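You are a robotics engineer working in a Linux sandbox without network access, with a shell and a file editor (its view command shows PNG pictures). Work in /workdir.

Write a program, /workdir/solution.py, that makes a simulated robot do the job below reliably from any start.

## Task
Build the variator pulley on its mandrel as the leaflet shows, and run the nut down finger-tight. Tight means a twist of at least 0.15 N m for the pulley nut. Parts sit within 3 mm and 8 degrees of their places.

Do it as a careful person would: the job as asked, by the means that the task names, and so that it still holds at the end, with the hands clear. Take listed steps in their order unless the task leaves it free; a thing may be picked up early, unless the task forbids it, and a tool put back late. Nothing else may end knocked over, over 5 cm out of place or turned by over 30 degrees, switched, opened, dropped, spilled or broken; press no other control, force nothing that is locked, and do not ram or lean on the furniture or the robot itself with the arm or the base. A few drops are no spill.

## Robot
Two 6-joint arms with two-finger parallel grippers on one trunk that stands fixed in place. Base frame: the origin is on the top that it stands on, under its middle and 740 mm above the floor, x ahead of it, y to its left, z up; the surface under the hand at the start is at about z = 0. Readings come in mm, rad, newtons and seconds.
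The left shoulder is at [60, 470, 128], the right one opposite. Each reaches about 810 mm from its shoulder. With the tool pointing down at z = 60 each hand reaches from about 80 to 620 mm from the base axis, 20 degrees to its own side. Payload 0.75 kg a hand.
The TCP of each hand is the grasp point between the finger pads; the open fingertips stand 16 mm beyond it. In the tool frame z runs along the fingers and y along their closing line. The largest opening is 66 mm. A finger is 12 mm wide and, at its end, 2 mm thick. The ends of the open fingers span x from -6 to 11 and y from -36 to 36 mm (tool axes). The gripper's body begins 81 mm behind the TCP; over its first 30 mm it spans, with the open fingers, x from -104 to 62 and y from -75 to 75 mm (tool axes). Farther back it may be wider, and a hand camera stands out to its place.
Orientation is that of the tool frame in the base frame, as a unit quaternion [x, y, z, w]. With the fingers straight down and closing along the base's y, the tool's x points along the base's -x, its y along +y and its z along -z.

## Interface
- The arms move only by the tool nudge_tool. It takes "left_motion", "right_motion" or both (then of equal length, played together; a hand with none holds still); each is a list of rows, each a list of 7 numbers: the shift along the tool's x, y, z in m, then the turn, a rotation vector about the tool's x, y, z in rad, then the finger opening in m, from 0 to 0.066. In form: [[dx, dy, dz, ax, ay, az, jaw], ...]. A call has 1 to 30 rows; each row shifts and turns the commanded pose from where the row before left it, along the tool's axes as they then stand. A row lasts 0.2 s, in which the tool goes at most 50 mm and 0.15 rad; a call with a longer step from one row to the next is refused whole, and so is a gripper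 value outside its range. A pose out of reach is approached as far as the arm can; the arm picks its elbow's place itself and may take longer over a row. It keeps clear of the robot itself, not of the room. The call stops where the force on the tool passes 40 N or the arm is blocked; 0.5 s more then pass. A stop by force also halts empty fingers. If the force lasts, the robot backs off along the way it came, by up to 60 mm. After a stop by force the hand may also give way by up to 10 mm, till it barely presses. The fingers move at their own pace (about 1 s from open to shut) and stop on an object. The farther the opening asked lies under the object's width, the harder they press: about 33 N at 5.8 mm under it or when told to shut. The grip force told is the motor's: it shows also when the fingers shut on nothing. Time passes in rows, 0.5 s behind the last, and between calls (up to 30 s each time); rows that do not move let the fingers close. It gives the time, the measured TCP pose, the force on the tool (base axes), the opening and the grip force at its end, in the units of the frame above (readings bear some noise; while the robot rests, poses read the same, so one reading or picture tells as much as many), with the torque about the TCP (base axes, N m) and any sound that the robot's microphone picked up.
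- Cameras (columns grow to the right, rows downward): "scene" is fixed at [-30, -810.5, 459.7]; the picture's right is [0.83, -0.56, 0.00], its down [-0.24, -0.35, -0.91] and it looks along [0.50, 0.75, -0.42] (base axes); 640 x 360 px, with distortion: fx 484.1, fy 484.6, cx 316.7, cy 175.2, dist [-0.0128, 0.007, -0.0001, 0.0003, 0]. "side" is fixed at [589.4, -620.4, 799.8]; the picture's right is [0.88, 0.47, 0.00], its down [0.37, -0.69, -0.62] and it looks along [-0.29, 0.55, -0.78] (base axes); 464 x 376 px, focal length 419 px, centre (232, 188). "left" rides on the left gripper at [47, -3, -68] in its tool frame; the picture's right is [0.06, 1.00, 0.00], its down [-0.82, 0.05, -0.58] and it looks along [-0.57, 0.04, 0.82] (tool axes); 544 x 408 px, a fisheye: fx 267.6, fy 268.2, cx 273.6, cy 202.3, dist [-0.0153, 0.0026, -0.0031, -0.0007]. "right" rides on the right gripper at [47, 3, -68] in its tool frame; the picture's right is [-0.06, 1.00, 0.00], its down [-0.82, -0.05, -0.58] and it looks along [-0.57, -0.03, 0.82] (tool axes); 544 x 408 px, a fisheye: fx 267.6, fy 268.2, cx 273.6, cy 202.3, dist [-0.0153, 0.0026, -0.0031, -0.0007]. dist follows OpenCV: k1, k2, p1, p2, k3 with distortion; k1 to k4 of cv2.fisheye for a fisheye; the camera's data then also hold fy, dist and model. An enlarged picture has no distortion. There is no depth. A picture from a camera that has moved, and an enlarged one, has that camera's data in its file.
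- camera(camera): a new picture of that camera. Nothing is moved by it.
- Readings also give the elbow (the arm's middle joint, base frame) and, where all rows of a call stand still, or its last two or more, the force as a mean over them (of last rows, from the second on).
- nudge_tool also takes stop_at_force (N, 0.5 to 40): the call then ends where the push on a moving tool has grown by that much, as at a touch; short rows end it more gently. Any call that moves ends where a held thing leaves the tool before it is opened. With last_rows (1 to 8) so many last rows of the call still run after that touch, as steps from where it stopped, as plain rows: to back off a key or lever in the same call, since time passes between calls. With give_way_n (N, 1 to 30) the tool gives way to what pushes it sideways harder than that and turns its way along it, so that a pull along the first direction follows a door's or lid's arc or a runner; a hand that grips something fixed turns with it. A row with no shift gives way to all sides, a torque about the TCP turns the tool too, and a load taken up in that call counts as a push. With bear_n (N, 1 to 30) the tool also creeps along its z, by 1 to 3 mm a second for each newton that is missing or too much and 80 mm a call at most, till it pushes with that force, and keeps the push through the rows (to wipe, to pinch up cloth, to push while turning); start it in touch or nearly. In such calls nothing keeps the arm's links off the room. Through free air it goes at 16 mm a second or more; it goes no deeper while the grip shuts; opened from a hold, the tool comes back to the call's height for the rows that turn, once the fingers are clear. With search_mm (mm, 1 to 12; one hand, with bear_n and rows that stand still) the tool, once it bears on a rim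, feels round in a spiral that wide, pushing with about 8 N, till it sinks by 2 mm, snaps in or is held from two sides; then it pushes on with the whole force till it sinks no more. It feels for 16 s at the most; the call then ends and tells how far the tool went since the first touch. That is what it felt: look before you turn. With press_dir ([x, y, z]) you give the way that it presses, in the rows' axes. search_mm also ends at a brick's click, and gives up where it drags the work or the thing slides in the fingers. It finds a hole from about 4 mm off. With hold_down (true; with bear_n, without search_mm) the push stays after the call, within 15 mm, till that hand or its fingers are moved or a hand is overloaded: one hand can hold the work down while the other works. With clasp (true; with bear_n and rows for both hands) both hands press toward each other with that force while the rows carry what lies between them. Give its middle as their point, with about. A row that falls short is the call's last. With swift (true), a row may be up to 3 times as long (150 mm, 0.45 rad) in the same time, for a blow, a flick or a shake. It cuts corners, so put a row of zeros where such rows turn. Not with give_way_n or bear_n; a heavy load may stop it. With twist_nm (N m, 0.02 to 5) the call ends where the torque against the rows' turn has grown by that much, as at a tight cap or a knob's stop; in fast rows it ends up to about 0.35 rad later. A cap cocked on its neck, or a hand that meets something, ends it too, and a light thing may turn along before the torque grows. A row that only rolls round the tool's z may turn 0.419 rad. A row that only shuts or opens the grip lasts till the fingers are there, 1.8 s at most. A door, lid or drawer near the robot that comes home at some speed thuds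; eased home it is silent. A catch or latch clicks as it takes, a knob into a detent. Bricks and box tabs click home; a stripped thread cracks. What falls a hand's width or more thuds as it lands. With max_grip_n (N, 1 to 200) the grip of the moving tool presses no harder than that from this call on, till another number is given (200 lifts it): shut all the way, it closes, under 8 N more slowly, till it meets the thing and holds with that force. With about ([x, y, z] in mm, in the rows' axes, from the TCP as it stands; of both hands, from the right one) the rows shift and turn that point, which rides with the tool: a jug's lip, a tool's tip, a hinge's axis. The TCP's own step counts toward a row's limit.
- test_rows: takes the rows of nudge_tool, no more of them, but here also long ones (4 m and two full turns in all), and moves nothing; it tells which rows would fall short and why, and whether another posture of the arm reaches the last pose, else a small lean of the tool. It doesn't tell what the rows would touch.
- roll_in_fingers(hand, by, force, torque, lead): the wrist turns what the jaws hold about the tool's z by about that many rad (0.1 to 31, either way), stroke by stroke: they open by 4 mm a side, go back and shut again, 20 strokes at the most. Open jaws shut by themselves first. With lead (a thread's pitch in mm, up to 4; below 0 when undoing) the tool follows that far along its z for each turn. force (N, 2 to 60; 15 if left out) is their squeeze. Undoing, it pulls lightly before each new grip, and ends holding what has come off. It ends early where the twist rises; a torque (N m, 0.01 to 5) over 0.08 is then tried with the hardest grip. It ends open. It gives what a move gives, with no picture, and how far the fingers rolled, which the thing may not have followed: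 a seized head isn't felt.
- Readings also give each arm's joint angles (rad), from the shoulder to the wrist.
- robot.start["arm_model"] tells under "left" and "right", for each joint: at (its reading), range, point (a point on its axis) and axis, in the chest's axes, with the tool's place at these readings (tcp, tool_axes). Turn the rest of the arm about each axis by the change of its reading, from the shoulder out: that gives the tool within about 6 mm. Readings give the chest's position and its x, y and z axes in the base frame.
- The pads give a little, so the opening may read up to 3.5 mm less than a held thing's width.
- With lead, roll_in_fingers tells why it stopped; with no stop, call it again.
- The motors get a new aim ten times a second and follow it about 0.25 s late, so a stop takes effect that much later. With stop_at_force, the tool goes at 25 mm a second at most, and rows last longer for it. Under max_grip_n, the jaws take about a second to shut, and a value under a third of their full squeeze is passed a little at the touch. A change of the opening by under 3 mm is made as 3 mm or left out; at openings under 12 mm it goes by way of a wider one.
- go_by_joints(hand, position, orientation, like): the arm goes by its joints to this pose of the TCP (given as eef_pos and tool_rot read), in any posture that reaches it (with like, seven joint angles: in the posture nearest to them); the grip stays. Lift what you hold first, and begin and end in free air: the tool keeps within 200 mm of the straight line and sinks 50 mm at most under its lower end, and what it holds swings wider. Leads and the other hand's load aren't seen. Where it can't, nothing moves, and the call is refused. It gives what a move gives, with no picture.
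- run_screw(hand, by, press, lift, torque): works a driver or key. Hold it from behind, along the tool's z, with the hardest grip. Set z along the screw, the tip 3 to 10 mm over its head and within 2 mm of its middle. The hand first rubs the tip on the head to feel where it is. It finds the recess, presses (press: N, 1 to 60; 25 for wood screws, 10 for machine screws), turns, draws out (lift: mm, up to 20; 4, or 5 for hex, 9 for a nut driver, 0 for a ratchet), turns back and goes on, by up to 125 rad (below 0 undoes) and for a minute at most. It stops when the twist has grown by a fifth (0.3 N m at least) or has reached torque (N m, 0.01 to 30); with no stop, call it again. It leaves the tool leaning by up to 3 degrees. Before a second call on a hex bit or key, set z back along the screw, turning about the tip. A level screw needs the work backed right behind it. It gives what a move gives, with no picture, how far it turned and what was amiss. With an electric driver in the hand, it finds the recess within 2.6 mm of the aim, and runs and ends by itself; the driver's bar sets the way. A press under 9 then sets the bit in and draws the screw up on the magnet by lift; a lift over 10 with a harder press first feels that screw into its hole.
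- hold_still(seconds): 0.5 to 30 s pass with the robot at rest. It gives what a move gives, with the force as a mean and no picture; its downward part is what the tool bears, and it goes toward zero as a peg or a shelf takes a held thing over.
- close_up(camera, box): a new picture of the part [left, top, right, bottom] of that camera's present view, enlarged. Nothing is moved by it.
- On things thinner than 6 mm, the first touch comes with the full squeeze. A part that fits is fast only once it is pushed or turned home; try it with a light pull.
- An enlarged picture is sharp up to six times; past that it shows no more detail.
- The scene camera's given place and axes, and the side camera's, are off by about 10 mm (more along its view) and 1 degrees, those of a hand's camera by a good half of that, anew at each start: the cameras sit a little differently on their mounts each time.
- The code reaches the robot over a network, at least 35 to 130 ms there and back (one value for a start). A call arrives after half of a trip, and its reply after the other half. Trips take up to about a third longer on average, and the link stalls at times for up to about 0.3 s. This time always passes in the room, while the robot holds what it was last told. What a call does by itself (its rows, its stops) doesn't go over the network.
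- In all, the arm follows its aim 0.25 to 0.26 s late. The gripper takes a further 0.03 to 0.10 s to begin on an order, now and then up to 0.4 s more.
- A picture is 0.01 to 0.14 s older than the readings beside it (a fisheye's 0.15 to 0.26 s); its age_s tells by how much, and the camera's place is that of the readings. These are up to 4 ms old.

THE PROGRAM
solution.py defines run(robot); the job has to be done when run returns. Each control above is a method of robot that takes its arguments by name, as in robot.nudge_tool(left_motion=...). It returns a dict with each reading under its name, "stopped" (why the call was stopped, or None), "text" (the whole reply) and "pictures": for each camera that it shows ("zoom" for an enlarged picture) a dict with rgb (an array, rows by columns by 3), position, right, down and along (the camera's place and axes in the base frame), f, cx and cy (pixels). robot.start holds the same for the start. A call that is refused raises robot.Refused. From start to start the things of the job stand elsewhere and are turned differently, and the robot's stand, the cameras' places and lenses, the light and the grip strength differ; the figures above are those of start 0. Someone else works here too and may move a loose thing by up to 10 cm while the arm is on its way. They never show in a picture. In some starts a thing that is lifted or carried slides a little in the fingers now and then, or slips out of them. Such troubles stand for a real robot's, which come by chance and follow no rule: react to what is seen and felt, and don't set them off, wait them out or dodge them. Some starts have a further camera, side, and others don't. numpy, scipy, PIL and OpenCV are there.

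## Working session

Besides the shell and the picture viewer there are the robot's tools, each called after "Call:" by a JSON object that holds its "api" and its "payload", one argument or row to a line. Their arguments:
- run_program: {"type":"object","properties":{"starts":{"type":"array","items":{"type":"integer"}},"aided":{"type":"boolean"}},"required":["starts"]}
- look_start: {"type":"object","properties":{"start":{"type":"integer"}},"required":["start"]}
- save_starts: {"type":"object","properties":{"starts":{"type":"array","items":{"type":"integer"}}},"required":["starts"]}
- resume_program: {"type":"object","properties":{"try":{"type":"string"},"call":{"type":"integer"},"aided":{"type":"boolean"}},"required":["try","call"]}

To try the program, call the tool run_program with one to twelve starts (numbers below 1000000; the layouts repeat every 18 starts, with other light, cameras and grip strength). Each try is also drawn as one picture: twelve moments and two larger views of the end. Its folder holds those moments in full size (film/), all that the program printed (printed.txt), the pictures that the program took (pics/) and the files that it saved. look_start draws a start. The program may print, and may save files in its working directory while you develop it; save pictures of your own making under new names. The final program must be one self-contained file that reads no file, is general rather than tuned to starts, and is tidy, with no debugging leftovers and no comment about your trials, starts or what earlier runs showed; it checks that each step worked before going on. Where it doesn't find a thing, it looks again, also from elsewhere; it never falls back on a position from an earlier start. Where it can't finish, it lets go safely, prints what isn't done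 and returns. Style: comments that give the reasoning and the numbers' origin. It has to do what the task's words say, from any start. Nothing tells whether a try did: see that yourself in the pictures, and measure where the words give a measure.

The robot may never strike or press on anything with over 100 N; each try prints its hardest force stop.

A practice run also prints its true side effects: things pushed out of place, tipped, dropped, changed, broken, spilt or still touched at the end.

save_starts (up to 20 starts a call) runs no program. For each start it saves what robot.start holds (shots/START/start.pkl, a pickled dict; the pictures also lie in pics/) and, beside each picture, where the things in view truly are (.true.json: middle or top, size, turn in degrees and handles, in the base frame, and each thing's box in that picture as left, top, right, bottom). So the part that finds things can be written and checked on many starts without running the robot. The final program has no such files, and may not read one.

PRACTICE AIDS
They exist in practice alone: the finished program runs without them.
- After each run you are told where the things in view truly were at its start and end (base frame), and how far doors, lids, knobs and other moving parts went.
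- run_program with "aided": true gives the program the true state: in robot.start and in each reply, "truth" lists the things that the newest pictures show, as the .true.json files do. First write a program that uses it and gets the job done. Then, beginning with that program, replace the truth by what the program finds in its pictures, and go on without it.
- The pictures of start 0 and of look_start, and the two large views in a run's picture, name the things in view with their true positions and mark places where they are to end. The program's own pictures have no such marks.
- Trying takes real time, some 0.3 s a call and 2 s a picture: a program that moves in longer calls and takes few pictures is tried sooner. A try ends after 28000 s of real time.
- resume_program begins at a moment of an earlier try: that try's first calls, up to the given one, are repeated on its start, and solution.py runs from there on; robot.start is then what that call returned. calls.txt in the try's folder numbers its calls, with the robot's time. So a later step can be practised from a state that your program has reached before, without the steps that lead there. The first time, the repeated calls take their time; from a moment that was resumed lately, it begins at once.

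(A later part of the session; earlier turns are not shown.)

```bash
cd /workdir && grep -v "creep\|sink\|\[k" runs/026_start45/out.txt | head -220; ls runs/026_start45
```

```text
rough [(0.5, array([402.,  32.])), (0.55, array([382.,  28.]))]
sight right 0.83 [ 2.46 -0.13 -3.21 -0.24  3.41 -2.11]
sight right 0.83 [-0.27 -1.35 -1.05 -0.59 -0.1  -0.19]
sight right 0.84 [ 0.21  0.12 -0.07  0.04  0.04 -0.05]
sight right 0.83 [-1.21  0.15 -0.68  0.08  0.24 -0.02]
sight right 0.84 [ 0.18  0.54 -0.25  0.07 -0.04  0.1 ]
sight left 0.85 [-7.73 -5.52  0.41 -0.45 -3.25 -0.66]
sight left 0.84 [ 0.89  0.49 -0.07  0.01 -0.31 -0.02]
sight left 0.83 [-0.82  0.61 -0.41  0.32  0.14  0.12]
sight left 0.83 [-0.15 -0.43  0.09 -0.04 -0.03  0.09]
sight left 0.81 [-0.35  0.34 -0.58  0.03 -0.03  0.15]
tray 0.92 (0.7436285813308764, 310.64023752311226) (0.48215523653827735, 74.43264430367924) [  29.73 -219.1    -1.45] 1.5239675875500784
examine [420. 348.   0.] 84 [('ramp plate', 0.83, 326), ('ramp plate', 0.58, 140), ('sliding face', 0.2, -198)]
examine [250. 152.   0.] 142 [('sliding face', 0.81, 421), ('sliding face', 0.81, 419)]
examine [ 300. -208.    8.] 18 [('roller', 0.77, 120), ('roller', 0.77, 120), ('roller', 0.32, -27)]
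examine [ 300. -162.    8.] 18 [('roller', 0.78, 122), ('roller', 0.78, 122), ('roller', 0.32, -25)]
examine [ 334. -208.    8.] 20 [('roller', 0.77, 118), ('roller', 0.76, 117), ('roller', 0.33, -21)]
examine [ 334. -162.    8.] 20 [('roller', 0.77, 119), ('roller', 0.77, 119), ('roller', 0.31, -30)]
examine [ 294. -116.    8.] 20 [('roller', 0.76, 118), ('roller', 0.76, 118), ('roller', 0.34, -20)]
examine [ 332. -116.    8.] 20 [('roller', 0.78, 124), ('roller', 0.78, 124), ('roller', 0.33, -23)]
examine [ 414.  -182.    12.3] 34 [('washer', 0.77, 131), ('washer', 0.77, 130), ('washer', 0.76, 128)]
examine [286. 374.   0.] 22 [('steel bush', 0.83, 185), ('nut', 0.3, -25), ('nut', 0.3, -27)]
examine [284.  48.   0.] 20 [('slide guide', 0.81, 122), ('slide guide', 0.81, 122), ('slide guide', 0.81, 122)]
examine [418. 146.   0.] 22 [('slide guide', 0.77, 125), ('slide guide', 0.77, 125), ('slide guide', 0.76, 124)]
examine [398.  -76.   11.5] 18 []
examine [ 470. -146.    0.] 22 [('slide guide', 0.8, 118), ('slide guide', 0.8, 118), ('slide guide', 0.62, 71)]
examine [476. -56.   0.] 28 [('nut', 0.71, 132), ('nut', 0.71, 132), ('nut', 0.39, -2)]
survey 251.0 [('ramp plate', array([425.95, 350.33,   6.76])), ('sliding face', array([251.4 , 142.08,  19.36])), ('roller', array([ 298.44, -207.72,   15.78])), ('roller', array([ 299.19, -162.95,   16.14])), ('roller', array([ 332.58, -207.15,   15.66])), ('roller', array([ 332.04, -162.07,   16.05])), ('roller', array([ 293.45, -117.58,   16.66])), ('roller', array([ 331.39, -117.  ,   16.71])), ('washer', array([ 412.58, -181.61,   11.86])), ('steel bush', array([283.84, 367.04,  18.18])), ('slide guide', array([283.74,  53.1 ,   9.86])), ('slide guide', array([418.8 , 144.29,   6.54])), ('slide guide', array([ 467.86, -146.29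,   10.01])), ('nut', array([481.96, -52.74,   7.74]))] [390.02  44.58   0.  ] [array([ 1.94, -0.47,  0.2 , -2.25,  2.47, -0.71]), array([ 1.83,  0.1 ,  0.18, -2.22, -2.67, -1.99])]
choose steel bush 0.9 left 7 skew [0. 0. 0.] [283.84 367.04  18.18] 262.2
  hover 0.83 186 [ 0.58  0.04 -0.17  0.08  0.    0.  ]
  colour 1.0
  grip 18.7 20.2 [ 0.43 -0.21  0.38]
   firm 0.84 167  moved 0.84 167
  hold 0.84 167 [ 0.11  0.28  0.18  0.11 -0.05 -0.01] 18.7
deliver left True [390.02  44.58  44.4 ] lean 7
  stack 0.82 134 [-0.29  0.1   0.29] [ 0.06 -0.05 -0.  ]
   firm 0.80 153  moved 0.80 153
  hold 0.8 153 [ 0.04 -0.01  0.08 -0.01  0.05  0.  ] 18.7
  stack 0.79 237 [0.47 0.07 0.52] [-0.   -0.05 -0.  ]
   colour 1.0
  SEATED steel bush 0.78 127 0.1 0.1 [-0.03  0.1   0.03  0.05  0.06  0.  ]
choose sliding face 0.4 left 3 skew [0. 0. 0.] [251.4  142.08  19.36] 307.4
  hover 0.81 434 [-0.33 -0.64  0.   -0.04 -0.12 -0.13]
  colour 0.96
  grip 26.9 20.2 [ 1.51  0.63 -1.27]
   firm 0.77 272  moved 0.77 272
  hold 0.77 272 [ 0.    0.34  0.12 -0.04  0.09 -0.11] 26.9
deliver left True [390.19  44.75  45.2 ] lean 6
  stack 0.83 210 [ 0.55 -0.34  0.93] [-0.22 -0.07  0.  ]
   firm 0.77 275  moved 0.77 276
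  hold 0.77 275 [-0.01 -0.02  0.03  0.02 -0.06  0.04] 26.9
  stack 0.78 249 [ 0.04  0.53 -1.53] [ 0.18 -0.02  0.02]
   colour 0.96
  SEATED sliding face 0.8 379 0.0 0.2 [-0.07  0.03  0.02 -0.01  0.17 -0.  ]
choose roller 4.3 left 0 skew [0. 0. 0.] [ 293.45 -117.58   16.66] 348.8
  hover 0.82 120 [ 1.82  0.78  0.49  0.02 -0.66  0.15]
  colour 1.0
  grip 13.0 20.6 [ 0.36 -0.12  0.47]
   firm 0.82 88  moved 0.82 88
  hold 0.82 88 [-0.21  0.24  0.46  0.14 -0.   -0.33] 13.0
deliver left True [405.97  22.85  68.01] lean 15
  stack 0.8 248 [-0.49  0.06  0.18] [ 0.21 -0.31  0.03]
   firm 0.78 80  moved 0.79 81
  hold 0.78 80 [-0.12  0.05  0.23 -0.14  0.   -0.17] 13.0
  stack 0.77 231 [0.43 0.15 0.04] [ 0.23 -0.22  0.07]
   colour 0.94
  SEATED roller 0.68 62 1.2 0.3 [-0.89 -0.81 -0.   -0.21 -0.12  0.18]
choose roller 4.3 left 0 skew [0. 0. 0.] [ 331.39 -117.     16.71] 391.6
  hover 0.83 123 [ 1.95  1.11  0.03  0.02 -0.73  0.64]
  colour 1.0
  grip 13.0 19.6 [ 1.54  1.09 -1.45]
   firm 0.82 82  moved 0.82 83
  hold 0.82 82 [-0.69  0.12 -0.03  0.96  0.    0.17] 13.0
deliver left True [417.43  47.3   68.23] lean 15
  stack 0.74 111 [-0.15 -1.13 -0.33] [ 0.09 -0.22 -0.1 ]
   firm 0.77 74  moved 0.78 75
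  hold 0.77 74 [-0.02  0.13  0.19 -0.84  0.   -0.36] 13.0
  stack 0.76 162 [0.23 0.18 0.31] [-0.07 -0.53 -1.99]
   colour 0.98
  SEATED roller 0.8 115 0.8 0.2 [ 0.37 -0.65  0.14  0.    0.06 -0.22]
choose roller 4.9 left 0 skew [0. 0. 0.] [ 299.19 -162.95   16.14] 437.3
  hover 0.82 122 [ 2.52  1.1   0.6   0.03 -0.69  0.5 ]
  colour 0.98
  grip 13.0 20.3 [-0.42 -0.05 -0.43]
   firm 0.82 87  moved 0.82 88
  hold 0.82 87 [-0.22  0.05  0.27  1.56  0.   -0.17] 13.0
deliver left True [403.17  67.97  68.22] lean 2
  stack 0.73 122 [0.24 0.23 0.05] [ 0.21 -0.27  0.18]
   firm 0.80 83  moved 0.79 80
  hold 0.8 83 [ 0.   -0.01  0.03  0.   -0.    0.01] 13.0
  stack 0.75 190 [-0.03  0.13  0.03] [ 0.23 -0.65 -0.57]
   colour 0.97
  SEATED roller 0.79 114 0.7 0.3 [ 0.44 -0.5   0.   -0.27  0.16 -0.06]
choose roller 4.8 left 0 skew [0. 0. 0.] [ 332.04 -162.07   16.05] 483.1
  hover 0.82 122 [ 2.37  1.01  1.04  0.02 -0.81  0.59]
  colour 0.98
  grip 13.0 20.2 [ 1.61 -1.48  0.62]
   firm 0.80 87  moved 0.80 88
  hold 0.8 87 [-0.54  0.22  0.33  0.33  0.   -0.1 ] 13.0
deliver left False [220. 180.   9.] lean 0
   firm 0.78 84  moved 0.80 88
  hold 0.78 84 [ 0.08 -0.01 -0.17  0.1  -0.   -0.01] 13.0
choose roller 2.6 left 0 skew [0. 0. 0.] [220. 180.   9.] 528.8
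  hover 0.83 126 [ 2.   -3.44  1.    0.07 -0.13 -0.16]
  colour 1.0
  grip 13.0 19.8 [ 0.14  0.13 -0.73]
   firm 0.80 81  moved 0.81 83
  hold 0.8 81 [-0.44  0.27  0.64 -0.6  -0.   -0.15] 13.0
deliver left True [376.76  67.25  68.3 ] lean 15
  stack 0.75 194 [ 0.06  0.1  -0.45] [ 0.23 -0.47  0.05]
   firm 0.79 78  moved 0.81 83
  hold 0.79 78 [-0.11  0.01  0.22 -0.08 -0.   -0.17] 13.0
  stack 0.74 183 [-0.08  0.13 -0.01] [ 0.36 -0.24  0.9 ]
   colour 0.96
  SEATED roller 0.84 97 0.7 0.3 [ 0.68  0.01  0.06 -0.05 -0.03 -0.32]
choose roller 5.3 left 0 skew [0. 0. 0.] [ 298.44 -207.72   15.78] 553.3
  hover 0.82 121 [ 2.19  0.43  1.12  0.   -0.07 -0.21]
  colour 0.87
  grip 13.0 20.1 [-1.71 -0.96 -0.14]
   firm 0.82 79  moved 0.82 80
  hold 0.82 79 [ 0.03  0.3   0.21 -1.11  0.    0.03] 13.0
deliver left True [364.23  43.34  67.84] lean 1
  stack 0.7 110 [-0.51  0.55 -0.02] [-0.13 -0.11 -0.19]
   firm 0.81 84  moved 0.82 85
  hold 0.81 84 [ 0.22 -0.05  0.61  0.59 -0.01 -0.46] 13.0
   wiggle [ 0.62 -0.19  2.98] [10.0, -14.9, 1.2]
   wiggle [ 0.44 -1.09  3.03] [11.2, -14.3, 1.1]
  stack 0.73 181 [-0.75 -0.68  0.36] [-0.24 -0.03 -2.78]
   colour 0.99
  SEATED roller 0.79 95 1.2 0.3 [ 0.79  0.84 -0.13  0.    0.31 -0.01]
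choose roller 3.1 right 0 skew [0. 0. 0.] [ 332.58 -207.15   15.66] 607.0
  hover 0.82 123 [ 0.12  0.62  0.84  0.   -0.04  0.13]
  colour 1.0
  grip 13.0 20.0 [-0.69 -0.34 -0.7 ]
   firm 0.80 83  moved 0.79 83
  hold 0.8 83 [ 0.26 -0.25  0.22 -0.   -0.   -0.03] 13.0
deliver right True [376.37  21.42  68.17] lean 15
  stack 0.72 169 [ 0.34 -0.57 -0.26] [-0.18  0.06  0.09]
   firm 0.74 72  moved 0.74 73
  hold 0.74 72 [ 0.03 -0.06  0.04  0.14 -0.    0.04] 13.0
  stack 0.69 166 [ 0.8   1.33 -0.21] [-0.04  0.26  0.92]
   colour 0.94
  SEATED roller 0.75 102 0.5 0.3 [-0.51  0.07  0.09  0.22 -0.12 -0.09]
choose ramp plate 0.7 left 4 skew [0. 0. 0.] [425.95 350.33   6.76] 641.0
  hover 0.8 298 [ 0.66  0.22 -0.15 -0.16 -0.04 -0.06]
  colour 1.0
  grip 23.3 19.7 [-0.2  -0.02 -0.28]
   firm 0.80 254  moved 0.80 254
  hold 0.8 254 [ 0.04  0.22 -0.04 -0.28  0.01 -0.06] 23.3
deliver left True [390.87  45.42  77.3 ] lean 6
  stack 0.69 144 [-0.3   0.5  -0.08] [ 0.28  0.12 -0.08]
   firm 0.80 253  moved 0.80 253
  hold 0.8 253 [ 0.03  0.01 -0.06  0.08 -0.04 -0.05] 23.3
  stack 0.67 112 [-0.49 -0.71  0.2 ] [ 0.53 -0.67  0.29]
   colour 1.0
  SEATED ramp plate 0.78 249 0.1 0.2 [ 0.07 -0.03 -0.05  0.18 -0.03 -0.4 ]
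choose slide guide 2.0 left 16 skew [0. 0. 0.] [283.74  53.1    9.86] 685.3
  hover 0.81 105 [0.06 0.5  0.15 0.24 0.23 0.47]
  colour 0.48
  grip 15.4 19.6 [ 0.47 -0.3  -0.36]
   firm 0.71 76  moved 0.69 63
  hold 0.71 76 [-0.77  0.36  0.74  0.19 -0.06  0.07] 15.4
deliver left True [390.93   8.11  69.92] lean 20
  stack 0.68 112 [ 0.17 -0.2  -0.08] [ 0.33 -0.4   0.21]
   firm 0.67 58  moved 0.67 59
  hold 0.67 58 [-1.11  0.28  1.24 -0.91 -1.15 -0.69] 15.4
  stack 0.66 93 [-0.37 -0.07  0.26] [ 0.04 -0.3   0.58]
   colour 0.54
  SEATED slide guide 0.85 90 1.2 1.9 [-0.44 -0.25  0.98  1.84  0.51 -0.01]
choose slide guide 5.0 right 18 skew [0. 0. 0.] [ 467.86 -146.29   10.01] 718.1
  hover 0.82 123 [ 0.64  0.26  0.21  0.13 -0.19 -0.14]
  colour 0.98
  grip 15.4 20.3 [-0.94  0.51 -1.23]
   firm 0.68 61  moved 0.67 58
  hold 0.68 61 [-0.86 -0.55  1.14  0.49 -1.78 -0.29] 15.4
deliver right False [270. -50.   0.] lean 2
   firm 0.65 55  moved 0.64 54
  hold 0.65 55 [-0.15 -0.1   0.32  0.19  0.12  0.05] 15.4
choose slide guide 1.0 left 89 skew [0. 0. 0.] [270. -50.  10.] 777.7
  hover 0.8 118 [ 1.37  2.24  0.06 -0.01 -0.34 -0.04]
  colour 0.06
SETBACK it is not as it was
search slide guide [270. -50.  10.]
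examine [272. -50.   0.] 20 [('slide guide', 0.8, 115), ('slide guide', 0.64, 81), ('slide guide', 0.64, 81)]
choose slide guide 0.7 left 89 skew [0. 0. 0.] [271.17 -47.7   10.15] 801.6
  hover 0.78 111 [ 0.01 -0.18  0.07 -0.37  0.28 -0.13]
  colour 0.02
SETBACK it is not as it was
search slide guide [271.17 -47.7   10.15]
examine [272. -50.   0.] 20 [('slide guide', 0.82, 123), ('slide guide', 0.66, 85), ('slide guide', 0.66, 85)]
choose slide guide 0.7 left 89 skew [0. 0. 0.] [271.21 -47.58   9.97] 823.5
  hover 0.76 106 [ 0.07 -0.04  0.3  -0.56  0.16 -0.11]
  colour 0.05
SETBACK it is not as it was
search slide guide [271.21 -47.58   9.97]
examine [272. -50.   0.] 20 [('slide guide', 0.81, 121), ('slide guide', 0.65, 84), ('slide guide', 0.65, 84)]
choose slide guide 0.7 left 89 skew [0. 0. 0.] [270.78 -47.31  10.22] 845.2
  hover 0.84 127 [ 0.2   0.25  0.98 -0.26 -0.87  0.3 ]
  colour 0.17
SETBACK it is not as it was
search slide guide [270.78 -47.31  10.22]
examine [272. -50.   0.] 20 [('slide guide', 0.82, 121), ('slide guide', 0.66, 86), ('slide guide', 0.66, 85)]
choose slide guide 0.7 left 89 skew [0. 0. 0.] [271.17 -47.54  10.27] 867.0
  hover 0.76 106 [-0.31 -0.1  -0.14 -0.51  0.22 -0.17]
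  colour 0.02
SETBACK it is not as it was
search slide guide [271.17 -47.54  10.27]
examine [272. -48.   0.] 20 [('slide guide', 0.8, 118), ('slide guide', 0.64, 79), ('slide guide', 0.64, 79)]
choose slide guide 0.7 left 89 skew [0. 0. 0.] [270.73 -47.44  10.36] 888.6
  hover 0.84 130 [ 0.49  0.29  0.96 -0.43 -1.04  0.14]
  colour 0.03
SETBACK it is not as it was
search slide guide [270.73 -47.44  10.36]
examine [272. -50.   0.] 20 [('slide guide', 0.8, 116), ('slide guide', 0.65, 83), ('slide guide', 0.65, 83)]
choose slide guide 0.7 left 89 skew [0. 0. 0.] [270.89 -47.4   10.08] 910.5
  hover 0.81 121 [-0.05  0.36  1.31 -0.04  0.04  0.53]
  colour 0.05
SETBACK it is not as it was
search slide guide [270.89 -47.4   10.08]
examine [272. -50.   0.] 20 [('slide guide', 0.82, 123), ('slide guide', 0.65, 85), ('slide guide', 0.65, 85)]
arm.pkl
calls.txt
d001_hold.pkl
d002_hold.pkl
d003_inspect.pkl
d004_hold.pkl
d005_hold.pkl
d006_inspect.pkl
d007_hold.pkl
d008_hold.pkl
d009_inspect.pkl
d010_hold.pkl
d011_hold.pkl
d012_inspect.pkl
d013_hold.pkl
d014_hold.pkl
d015_inspect.pkl
d016_hold.pkl
d017_hold.pkl
d018_hold.pkl
d019_hold.pkl
d020_inspect.pkl
d021_hold.pkl
d022_hold.pkl
d023_inspect.pkl
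d024_hold.pkl
d025_hold.pkl
d026_inspect.pkl
d027_hold.pkl
d028_hold.pkl
d029_inspect.pkl
d030_hold.pkl
d031_hold.pkl
d032_inspect.pkl
d033_hold.pkl
d034_hold.pkl
film
film.png
k001_tray.jpg
k002_hover.jpg
k003_hold.jpg
k004_stack.jpg
k005_hold.jpg
k006_stack.jpg
k007_seated.jpg
k008_hover.jpg
k009_hold.jpg
k010_stack.jpg
k011_hold.jpg
k012_stack.jpg
k013_seated.jpg
k014_hover.jpg
k015_hold.jpg
k016_stack.jpg
k017_hold.jpg
k018_stack.jpg
k019_seated.jpg
k020_hover.jpg
k021_hold.jpg
k022_stack.jpg
k023_hold.jpg
k024_stack.jpg
k025_seated.jpg
k026_hover.jpg
k027_hold.jpg
k028_stack.jpg
k029_hold.jpg
k030_stack.jpg
k031_seated.jpg
k032_hover.jpg
k033_hold.jpg
k034_hold.jpg
k035_hover.jpg
k036_hold.jpg
k037_stack.jpg
k038_hold.jpg
k039_stack.jpg
k040_seated.jpg
k041_hover.jpg
k042_hold.jpg
k043_stack.jpg
k044_hold.jpg
k045_stack.jpg
k046_seated.jpg
k047_hover.jpg
k048_hold.jpg
k049_stack.jpg
k050_hold.jpg
k051_stack.jpg
k052_seated.jpg
k053_hover.jpg
k054_hold.jpg
k055_stack.jpg
k056_hold.jpg
k057_stack.jpg
k058_seated.jpg
k059_hover.jpg
k060_hold.jpg
k061_stack.jpg
k062_hold.jpg
k063_stack.jpg
k064_seated.jpg
k065_hover.jpg
k066_hold.jpg
k067_hold.jpg
k068_hover.jpg
k069_hover.jpg
k070_hover.jpg
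k071_hover.jpg
k072_hover.jpg
k073_hover.jpg
k074_hover.jpg
k075_hover.jpg
out.txt
pics
printed.txt
room.pkl
solution.py
```

```bash
cd /workdir && grep -v "creep\|sink\|\[k" runs/026_start30/out.txt | sed -n 148,260p; cat runs/026_start30/printed.txt | tail -30
```

```text
choose slide guide 1.0 right 53 skew [0. 0. 0.] [379.49 -55.81  10.47] 597.8
  hover 0.83 127 [-1.01 -1.38  0.95 -1.78  1.71 -0.43]
  colour 1.0
  grip 15.4 32.6 [-0.9  -1.85 -1.34]
   firm 0.75 96  moved 0.75 95
  hold 0.75 96 [-0.41 -0.21  0.57  0.16 -0.8   0.47] 15.4
deliver right True [297.54   5.48  69.82] lean 9
  stack 0.68 64 [ 0.17  0.24 -0.09] [ 0.06 -0.67  0.06]
   firm 0.75 93  moved 0.75 93
  hold 0.75 93 [-0.05  0.03 -0.12 -0.06 -0.33 -0.03] 15.4
  stack 0.64 58 [-0.39 -1.22  1.5 ] [-0.14 -0.07 -0.92]
   colour 0.87
  SEATED slide guide 0.84 100 1.2 0.6 [-0.44 -0.93  0.48 -0.09 -0.55 -1.87]
choose slide guide 2.9 left 52 skew [0. 0. 0.] [130.98  70.81  10.58] 635.7
  hover 0.8 116 [-0.27 -0.37 -0.33  0.16  0.16 -0.32]
  colour 0.56
  grip 15.4 32.8 [ 0.48 -0.19  0.22]
   firm 0.76 102  moved 0.76 103
  hold 0.76 102 [-0.37 -0.    0.23  0.26 -0.02 -0.22] 15.4
deliver left True [320.13  64.27  71.23] lean 20
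  stack 0.64 73 [-1.26  0.01 -1.68] [-0.25 -0.37  0.07]
   firm 0.74 96  moved 0.74 97
  hold 0.74 96 [ 0.05  0.08 -0.11 -0.26  0.2  -0.21] 15.4
  stack 0.67 67 [1.11 1.26 1.07] [-0.3  -0.16  2.22]
   colour 0.78
  SEATED slide guide 0.84 98 0.5 0.7 [-0.04  0.12  0.49  0.62  0.39  0.51]
choose slide guide 17.1 left 63 skew [ -1.06   0.   -14.96] [367.66  59.     6.32] 673.7
  hover 0.71 94 [-0.11 -0.2  -0.9   0.99  0.56 -0.93]
  colour 0.8
  grip 17.0 32.9 [-0.27 -0.76 -1.25]
   firm 0.12 -65  moved 0.52 31
  hold 0.52 31 [  1.5    2.75  -9.52   6.95 -24.36 -12.47] 15.4
deliver left False [372.4   50.44  14.02] lean 0
   firm 0.44 6  moved 0.67 61
  hold 0.67 61 [-4.25  0.67  7.53 -4.4  22.2  -1.02] 15.4
SETBACK no grip on it is within reach
search slide guide [381.43  49.95   9.76]
examine [380.  52.   0.] 22 [('slide guide', 0.69, 96), ('slide guide', 0.68, 94), ('slide guide', 0.64, 79)]
SETBACK no grip on it is within reach
search slide guide [379.23  50.99   4.73]
examine [380.  52.   0.] 22 [('slide guide', 0.69, 96), ('slide guide', 0.69, 96), ('slide guide', 0.6, 65)]
SETBACK no grip on it is within reach
search slide guide [379.16  51.53   4.93]
examine [380.  52.   0.] 22 [('slide guide', 0.68, 94), ('slide guide', 0.68, 92), ('slide guide', 0.56, 61)]
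SETBACK no grip on it is within reach
search slide guide [379.44  51.43   4.88]
examine [380.  52.   0.] 22 [('slide guide', 0.68, 93), ('slide guide', 0.68, 92), ('slide guide', 0.56, 61)]
SETBACK no grip on it is within reach
search slide guide [379.33  51.57   4.89]
examine [380.  52.   0.] 22 [('slide guide', 0.69, 95), ('slide guide', 0.68, 94), ('slide guide', 0.56, 62)]
SETBACK no grip on it is within reach
search slide guide [379.57  51.42   4.61]
examine [380.  52.   0.] 22 [('slide guide', 0.7, 98), ('slide guide', 0.7, 98), ('slide guide', 0.61, 69)]
SETBACK no grip on it is within reach
search slide guide [379.36  51.15   4.9 ]
examine [380.  52.   0.] 22 [('slide guide', 0.7, 100), ('slide guide', 0.7, 100), ('slide guide', 0.65, 82)]
SETBACK no grip on it is within reach
NOT DONE the slide guide could not be built in
slide guide: no grip on it is within reach
slide guide: no grip on it is within reach
slide guide: no grip on it is within reach
slide guide: no grip on it is within reach
slide guide: no grip on it is within reach
slide guide: no grip on it is within reach
slide guide: no grip on it is within reach
slide guide: no grip on it is within reach
Not done: the slide guide could not be built in. Still to do: 1 x slide guide, 1 x washer, 1 x nut, tightening the nut.
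```

```bash
cd /workdir && cat src/n_job.py src/l_plan.py
```

```text
# --------------------------------------------------------------------------
# The job.
# --------------------------------------------------------------------------

ATTEMPTS = 16       # at one seat; setting a part down on the way, and looking for it, count as one each
MISSES = 2          # with one grip, before the part is set down to be taken anew
STROKES = 36        # at the nut, which needs about a dozen


class GivenUp(Exception):
    """Nothing is left to try."""


class Job:
    def __init__(self, robot):
        self.hands = [Hand(robot, 'left'), Hand(robot, 'right')]
        self.room = Room([hand.chain for hand in self.hands])
        for hand, other in zip(self.hands, self.hands[::-1]):
            hand.room, hand.other = self.room, other
        self.lookout, self.stack = Lookout(self.hands, self.room), None
        self.last_seen = None       # where a part went missing
        self.misses = 0             # how often the part in the hand has failed to go in

    def run(self):
        self.lookout.survey()
        self.stack = Stack(self.room)
        say('survey', self.hands[0].reply['t'], [(p.kind.name, p.middle) for p in self.room.parts], self.room.mandrel.pose[:3, 3], [h.chain.offsets / DEG for h in self.hands])  # DBG
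        pickle.dump(dict(ground=cv2.imencode('.png', np.uint16(self.room.ground * 10))[1], things=[(p.kind.name, p.pose) for p in self.room.things()], offsets=[h.chain.offsets for h in self.hands]), open('room.pkl', 'wb'))  # DBG
        runner, attempts = NutRunner(self.hands, self.stack), collections.Counter()
        while runner.stage:
            seat = next(iter(self.stack.empty_seats()), None)
            attempts[seat] += 1
            if attempts[seat] > (ATTEMPTS if seat else STROKES):
                raise GivenUp(f'the {seat.kind.name} could not be built in' if seat else 'the nut could not be tightened')
            try:
                if seat:
                    self.advance(seat)
                else:
                    runner.stage()
            except Setback as setback:
                print(f'{(seat.kind if seat else NUT).name}: {setback}')
                say('SETBACK', setback)  # DBG
                self.recover()
        print(f'The pulley is built, and the nut is down and tight with about {runner.twist:.2f} N m.')
        say('DONE', round(runner.twist, 2), round(runner.gap, 2))  # DBG

    def advance(self, seat):
        """Do the next thing that a seat needs."""
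        hand = next((hand for hand in self.hands if hand.load), None)
        if hand:
            self.deliver(hand, seat)
        elif self.last_seen is not None or not self.room.loose(seat.kind):
            self.search(seat.kind)
        else:
            self.deliver(self.pick(seat), seat)

    def recover(self):
        """Take note of a part that has left the fingers, and lift the hands clear."""
        for hand in self.hands:
            if not hand.parked:
                hand.resynchronise()
                if hand.load and hand.set_fingers(0) < 1:
                    self.abandon(hand)
                with contextlib.suppress(Setback):
                    hand.move(raised(hand.tool, np.clip(170 - hand.tool[2, 3], 10, 50)))

    def withdraw(self):
        """Put down what is still held, and take the hands away from the work."""
        for hand in sorted(self.hands, key=lambda hand: not hand.load):
            for _ in range(4):
                try:
                    if hand.load:
                        self.set_down(hand, self.plan(hand.load, SEATS[0]).any_stop(hand))
                    hand.park()
                    break
                except Setback:
                    self.recover()

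    def lose(self, part, place):
        self.room.parts.remove(part)
        self.last_seen = place

    def abandon(self, hand):
        """Open the hand, and count its part as missing."""
        self.lose(hand.load, hand.tool[:3, 3])
        hand.set_fingers(max(hand.load.kind.widths[hand.grip], hand.read('grip_width')) + SPARE)
        hand.load = None

    def search(self, kind):
        """Look for a missing part: first round the place where it was last, then everywhere."""
        near, self.last_seen = self.last_seen, None
        say('search', kind.name, near)  # DBG
        if near is not None:
            if norm((near - self.stack.middle)[:2]) < 70:
                self.search_stack(kind)
            self.lookout.search_round(kind, near)
        for y in (220, 140, 320):
            if kind in self.lookout.missing() and not self.room.loose(kind):
                self.lookout.sweep(self.lookout.chart_table(y))
                self.search_stack(kind)
        if kind in self.lookout.missing() and not self.room.loose(kind):
            raise GivenUp(f'no {kind.name} was found')

    def search_stack(self, kind):
        """A part that is lost over the pulley may have fallen into a seat, or lie on top."""
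        stack, sides = self.stack, []
        for slant in (10, 35):
            if kind in self.lookout.missing():
                with contextlib.suppress(Setback):
                    view = stack.look(self.lookout.visit(stack.middle, 190, slant, sides))
                    sides.append(unit(stack.middle - view.eye))
                    if not stack.adopt(view, kind):
                        self.lookout.find_on(view, kind, stack.perches(kind))

    def plan(self, part, seat):
        return Plan(self.hands, self.room, part, self.stack.frame @ seat.pose, seat.entry)

    def choose(self, seat):
        """The part to fetch for a seat, and how: straight if one can be, else by way of the table."""
        parts = self.room.loose(seat.kind)
        in_the_way = [part for part in parts if norm((part.middle - self.stack.middle)[:2]) < 56]
        plans = [self.plan(part, seat) for part in in_the_way or parts]
        picks = [plan.first_grip(False) for plan in plans]
        if min(pick.cost for pick in picks) > STOP_COST:
            for plan in plans[1:]:
                plan.stops = plans[0].stops     # they differ only in the little room that each part takes
            picks += [plan.first_grip(True) for plan in plans]
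        if min(pick.cost for pick in picks) > 3 * STOP_COST:
            picks += [plan.first_grip(True, skew) for plan in plans for skew in SKEWS]
        pick = min(picks, key=lambda pick: pick.cost)
        if pick.cost == np.inf:
            self.lose(pick.plan.part, pick.plan.part.middle)    # perhaps it doesn't lie as it seemed to
            raise Setback('no grip on it is within reach')
        say('choose', seat.kind.name, round(pick.cost, 1), pick.hand.side, pick.grip, 'skew', rotvec(pick.skew.turn) / DEG, pick.plan.part.middle, max(h.reply['t'] for h in self.hands))  # DBG
        return pick

    def pick(self, seat):
        _, plan, hand, placement, grip, skew = self.choose(seat)
        part, kind, width = plan.part, plan.kind, plan.kind.widths[grip]
        approach = kind.grips[grip] @ skew.turn
        tool = placement @ approach
        roomy = plan.heights.hand_overlap(tool[None], width + skew.wider + SPARE, TIGHT, skew.leeway)[0] <= SLACK
        hand.opening = opening = width + skew.wider + (SPARE if roomy else SNUG)
        hand.failures.append(tool)      # until it has worked
        hand.travel(raised(tool, HOVER + kind.radius))
        view = hand.look(part.middle, kind.radius + 14)
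        near = [thing for thing in self.room.things(part) if norm(thing.middle - part.middle) < thing.kind.radius + 70]
        fit = best_fits(view, kind, [turned(Z * a * DEG, part.middle) @ placement for a in (0, -8, 8)],
                        [12, 12, 3, 3, 3, 8], 12, triangles_of(near), keep=2)[0]
        part.pose = kind.equivalent(fit.pose, placement)
        shift, turn = kind.mismatch(part.pose, placement)
        say('  hover', round(fit.match, 2), round(fit.support), difference(part.pose, placement) / [1, 1, 1, DEG, DEG, DEG])  # DBG
        keep('hover', view, [(kind.shape, fit.pose)])  # DBG
        say('  colour', round(view.coloured(kind, fit.pose, triangles_of(near)), 2))  # DBG
        if fit.match < 0.55 or shift > 8 or turn > 12 or view.coloured(kind, fit.pose, triangles_of(near)) < LEAST_COLOUR:
            hand.failures.pop()
            self.lose(part, apply(placement, kind.middle))
            raise Setback('it is not as it was')
        tool = part.pose @ approach
        hand.creep(raised(tool, 4), 1.0)
        if hand.sink(tool, 0) > (1.8 if kind is WASHER else 3):      # about half of what the fingers would get hold of
            raise Setback('the fingers met something')
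        hand.set_fingers(0)
        say('  grip', hand.read('grip_width'), hand.read('finger_force'), (hand.tool - tool)[:3, 3])  # DBG
        if not hand.holds(width, skew.wider):
            hand.set_fingers(opening)
            raise Setback('the fingers missed it')
        hand.load, hand.hold, hand.grip, self.misses = part, inv(hand.tool) @ part.pose, grip, 0
        hand.hold[1, 3] = inv(approach)[1, 3]       # the fingers centre it between them
        if not skew.wider or hand.read('grip_width') < width:
            hand.hold = skew.turn @ hand.hold       # and as a rule they turn it square
        else:
            self.misses = MISSES
        try:
            hand.move(raised(hand.tool, 30))
        except Setback:     # it has slipped out, or the fingers have caught what it lies on
            self.abandon(hand)
            raise
        hand.failures.pop()
        hand.inspect_load()
        return hand

    def deliver(self, hand, seat):
        """Take the held part to its seat, or to the table if it needs another grip."""
        goal, final = self.plan(hand.load, seat).destination(hand, regrip=self.misses >= MISSES)
        say('deliver', hand.side, final, goal[:3, 3], 'lean %.0f' % (angle_between((goal @ inv(hand.hold))[:3, 2], -Z) / DEG))  # DBG
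        hand.failures.append(goal @ inv(hand.hold))
        self.misses += 1
        if final:
            self.build_in(hand, seat, inv(self.stack.frame) @ goal)
        else:
            self.set_down(hand, goal)
        hand.failures.pop()

    def let_go(self, hand, placement, rise):
        part, hand.load = hand.load, None
        part.pose = placement
        hand.set_fingers(hand.read('grip_width') + SNUG + 2.5)      # the pads give 1.5 mm of that
        hand.move(raised(hand.tool, rise))

    def set_down(self, hand, goal):
        hand.travel(raised(goal @ inv(hand.hold), HOVER))
        if hand.inspect_load():
            tool = goal @ inv(hand.hold)
            hand.creep(raised(tool, 3), 1.5)
            if hand.sink(tool, 4.5) > 4:
                raise Setback('something is in the way')
            self.let_go(hand, goal, HOVER)
        else:       # however it lies in the fingers, it is safe to let go of once it touches
            hand.sink(goal @ inv(hand.hold), 15)
            self.abandon(hand)
            hand.move(raised(hand.tool, 2 * HOVER))

    def look_past_load(self, hand, hover, height):
        """Find the stack from as near a pose as the held part allows."""
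        tip = apply(self.stack.frame, hexagon(9, TIP_Z))
        back, aside = unit(np.cross(Z, hover[:3, 1])), unit(hover[:3, 1] * (1, 1, 0))
        shifts = [back * b + aside * a for b in (0, -12, 12, -24, 24) for a in (0, -40, 40, -70, 70, -100, 100)]
        tools = pose(np.array(shifts)) @ hover
        free = hand.chain.allows(np.array([hand.chain.reaching(tool) for tool in tools]), 2)
        heights = self.room.heights(hand.load)
        free &= heights.hand_overlap(tools, hand.read('grip_width'), 2 * ROOMY) <= 0
        free &= heights.overlap(tools, apply(hand.hold, hand.load.kind.corners), 2 * ROOMY) <= 0
        cost = [norm(shift) - 150 * hand.would_see(hand.chain.forward(hand.chain.reaching(tool)), tip) + 300 * (not ok)
                for shift, tool, ok in zip(shifts, tools, free)]
        hand.travel(tools[np.argmin(cost)])
        self.stack.locate(self.stack.look(hand), height, apply(hand.tool @ hand.hold, hand.load.kind.shape.triangles))

    def build_in(self, hand, seat, placement):
        """Lower the held part into its seat, where it is to lie like that in the stack's frame."""
        part, stack = hand.load, self.stack
        foot = apply(placement, part.kind.corners)[:, 2].min()
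        clear = TIP_Z + 16 - foot

        def seated():
            return stack.frame @ placement @ inv(hand.hold)

        self.look_past_load(hand, raised(seated(), clear), foot + seat.entry)
        hand.move(raised(seated(), clear))
        if not hand.inspect_load():
            raise Setback('it cannot be made out in the fingers')
        tool = seated()
        hand.creep(raised(tool, seat.entry + 2), 0.5)
        left = hand.sink(tool, 3)
        for size in (2, 3, 4):
            if left > 2.2:
                # A guide is only moved toward its rib, which stops it over the notch; sideways it would drag the plate round.
                outward = (stack.frame @ placement)[:3, 0]
                hand.wiggle(tool, [size * math.sin(a) * -outward if part.kind is GUIDE else polar(size, a)
                                   for a in np.arange(1, 9) * 45 * DEG])
                left = hand.sink(tool, 3)
        if left > 2.2:
            hand.move(raised(tool, clear))
            raise Setback(f'it stuck {left:.0f} mm above its seat')
        self.let_go(hand, stack.frame @ placement, max(TIP_Z + 30 - hand.tool[2, 3], 30))
        stack.put(part, seat, placement)
        self.verify(hand, part)

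    def verify(self, hand, part):
        """See that a part is in its seat: from where the hand is, and if that isn't clear, from two other sides."""
        sides = []
        for attempt in range(3):
            with contextlib.suppress(Setback):
                if attempt:
                    hand = self.lookout.visit(part.middle, 170, 25, sides)
                sides.append(unit(part.middle - hand.camera[:3, 3]))
                if self.stack.confirms(self.stack.look(hand), part):
                    return
        self.lose(part, part.middle)
        raise Setback('it is not in its seat')


def run(robot):
    job = Job(robot)
    try:
        job.run()
    except (GivenUp, Setback, robot.Refused) as reason:
        left = collections.Counter(seat.kind.name for seat in (job.stack.empty_seats() if job.stack else SEATS))
        print(f'Not done: {reason}. Still to do:', *(f'{n} x {name},' for name, n in left.items()), 'tightening the nut.')
        say('NOT DONE', reason)  # DBG
    job.withdraw()
    pickle.dump(ARMLOG, open('arm.pkl', 'wb'))  # DBG


# --------------------------------------------------------------------------
# Choosing hand and grip. Where no grip does for both picking up and building
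# in, the part is set down on the way, to change hands or to be turned.
# --------------------------------------------------------------------------

SPARE, SNUG = 8, 4  # mm by which the fingers open wider than the part: as a rule, and where room is short
SLACK = 2           # mm that the fingers may come to rest higher than planned
HOVER = 25          # mm above a part, or above its place, at which the hand stops to look
STOP_COST = 4.0     # setting a part down is worth as much as leaning the hand by 60 degrees once
SEAT_WEIGHT = 3     # building in is finer work than picking up

# Where no grip has room, the fingers come askew, round their own line or leaning sideways, and open
# wider; and the gripper's body may come closer to things by some leeway.
Skew = collections.namedtuple('Skew', 'turn wider leeway cost')
SQUARE = Skew(np.eye(4), 0, 0, 0)
SKEWS = [Skew(turned(X * lean * DEG, TIP[:3, 3]) @ turned(TIP[:3, 2] * yaw * DEG, TIP[:3, 3]),
              round(abs(lean) / 5 + min(abs(yaw), 25) / 5), 4, 2 + abs(lean) / 5 + abs(yaw) / 15)
         for lean in (0, -15, 15) for yaw in (0, -15, 15, -30, 30)]
# The cost of the whole way, the part's pose to go by, and the number of the grip.
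Pick = collections.namedtuple('Pick', 'cost plan hand placement grip skew')


class Plan:
    def __init__(self, hands, room, part, seat, entry):
        self.hands, self.room, self.part, self.kind, self.seat, self.entry = hands, room, part, part.kind, seat, entry
        self.heights = room.heights(part)

    def efforts(self, hand, places, grips, widths, rise=0, leeway=0):
        """Cost of holding the part at each place, in each of its like poses, with each grip."""
        tools = places[:, None, None] @ self.kind.symmetries[:, None] @ grips
        cost = np.full(tools.shape[:3], np.inf)
        sane = (tools[..., 2, 2] < -0.45) & (abs(tools[..., 2, 1]) < 0.3)    # from above, closing about level
        cost[sane] = np.maximum(hand.chain.strain(tools[sane]), hand.chain.strain(raised(tools[sane], rise + 6)))
        # Higher up the hand may lean where the arm is too short, but no joint may come to its end.
        hover = hand.chain.inverse(raised(tools[sane], max(rise + 20, HOVER + self.kind.radius)))
        cost[sane] += np.where(hand.chain.allows(hover) | np.isnan(hover[:, ELBOW]), 0, np.inf)
        for width in set(widths):
            free = np.isfinite(cost) & (widths == width)
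            if free.any():
                tight = self.heights.hand_overlap(tools[free], width + SNUG, TIGHT, leeway)
                roomy = self.heights.hand_overlap(tools[free], width + SPARE, ROOMY)
                cost[free] += np.where(tight <= SLACK, 0.3 * tight.clip(0) + 0.06 * roomy.clip(0, 10), np.inf)
        for failed in hand.failures:
            cost += 3.0 * ((np.linalg.norm(tools[..., :3, 3] - failed[:3, 3], axis=-1) < 20)
                           & (np.sum(tools[..., :3, :3] * failed[:3, :3], axis=(-1, -2)) > 1 + 2 * math.cos(25 * DEG)))
        return cost

    def for_all_grips(self, places, rise=0, skew=SQUARE):
        grips, widths = self.kind.grips @ skew.turn, self.kind.widths + skew.wider
        return np.array([self.efforts(hand, places, grips, widths, rise, skew.leeway) for hand in self.hands])

    def direct(self):
        """Cost of building the part in, by hand and grip."""
        cost = SEAT_WEIGHT * self.for_all_grips(self.seat[None], self.entry).min(axis=(1, 2))
        cost[:, self.kind.final:] = np.inf
        return cost

    def free_spots(self):
        """Places on the bare table, closest together where both hands reach."""
        clear = cv2.distanceTransform(np.uint8(self.heights.maps[0] < 1), cv2.DIST_L2, 5)
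        grid = np.array(list(itertools.product(range(130, 480, 10), range(-340, 341, 10), [0])))
        room = clear[tuple((grid[:, :2] - CORNER).T)] - self.kind.radius
        reach = np.max([np.linalg.norm(grid - hand.chain.shoulder, axis=1) for hand in self.hands], axis=0)
        spots = []
        for i in np.argsort(reach - 2 * np.minimum(room, 40)):
            if room[i] > 8 and all(norm(grid[i] - spot) > 45 + 0.4 * abs(spot[1]) for spot in spots):
                spots.append(grid[i])
        return spots

    def stops(self):
        """Poses on the table, what it costs from each of them on, and what it costs on from each hand and grip."""
        kind = self.kind
        places = np.concatenate([np.zeros((0, 4, 4))] + [kind.resting(up, spot, 30 * DEG) for spot in self.free_spots()
                                                         for up in kind.rests[:kind.steady]])
        there, onward = self.for_all_grips(places).min(axis=2), self.direct
        for _ in range(4):
            values = STOP_COST + (there + onward[:, None]).min(axis=(0, 2))
            onward = np.minimum(onward, (there + values[:, None]).min(axis=1, initial=np.inf))
        return places, values, onward

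    def first_grip(self, indirect, skew=SQUARE):
        """The cheapest way to begin, straight to the seat or by way of the table."""
        cost = self.for_all_grips(self.part.pose[None], skew=skew)[:, 0] + (self.stops[2] if indirect else self.direct)[:, None]
        cost += np.array([0.3 * hand.parked for hand in self.hands])[:, None, None]
        hand, same, grip = np.unravel_index(cost.argmin(), cost.shape)
        return Pick(cost.min() + skew.cost, self, self.hands[hand], self.part.pose @ self.kind.symmetries[same], grip, skew)

    def as_held(self, hand, places, rise=0):
        """Cost of taking the part, as it is really held, to each place in each of its like poses."""
        return self.efforts(hand, places, inv(hand.hold)[None], self.kind.widths[[hand.grip]], rise)[..., 0]

    def best_stop(self, hand, values):
        """The cost and the pose of the best place to set the held part down, given the cost on from each."""
        places = self.stops[0]
        cost = self.as_held(hand, places) + np.reshape(values, (-1, 1))
        if cost.min(initial=np.inf) == np.inf:
            return np.inf, None
        stop, same = np.unravel_index(cost.argmin(), cost.shape)
        return cost.min(), places[stop] @ self.kind.symmetries[same]

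    def any_stop(self, hand):
        """Somewhere to put the held part; if nothing better offers, as it hangs, on the nearest free spot."""
        cost, place = self.best_stop(hand, 0)
        if cost < np.inf:
            return place
        place = hand.tool @ hand.hold
        spot = min(self.free_spots(), key=lambda spot: norm(spot - place[:3, 3]))
        corners = apply(place, self.kind.corners)
        return pose(spot - np.r_[corners[:, :2].mean(axis=0), corners[:, 2].min()]) @ place

    def destination(self, hand, regrip):
        """Where to take the held part, and whether that is its seat."""
        cost = SEAT_WEIGHT * self.as_held(hand, self.seat[None], self.entry)[0]
        if regrip or hand.grip >= self.kind.final:
            cost += np.inf
        if cost.min() > STOP_COST:
            by_stop, place = self.best_stop(hand, self.stops[1])
            if by_stop < cost.min():
                return place, False
        if cost.min() == np.inf:
            return self.any_stop(hand), False
        return self.seat @ self.kind.symmetries[cost.argmin()], True
```

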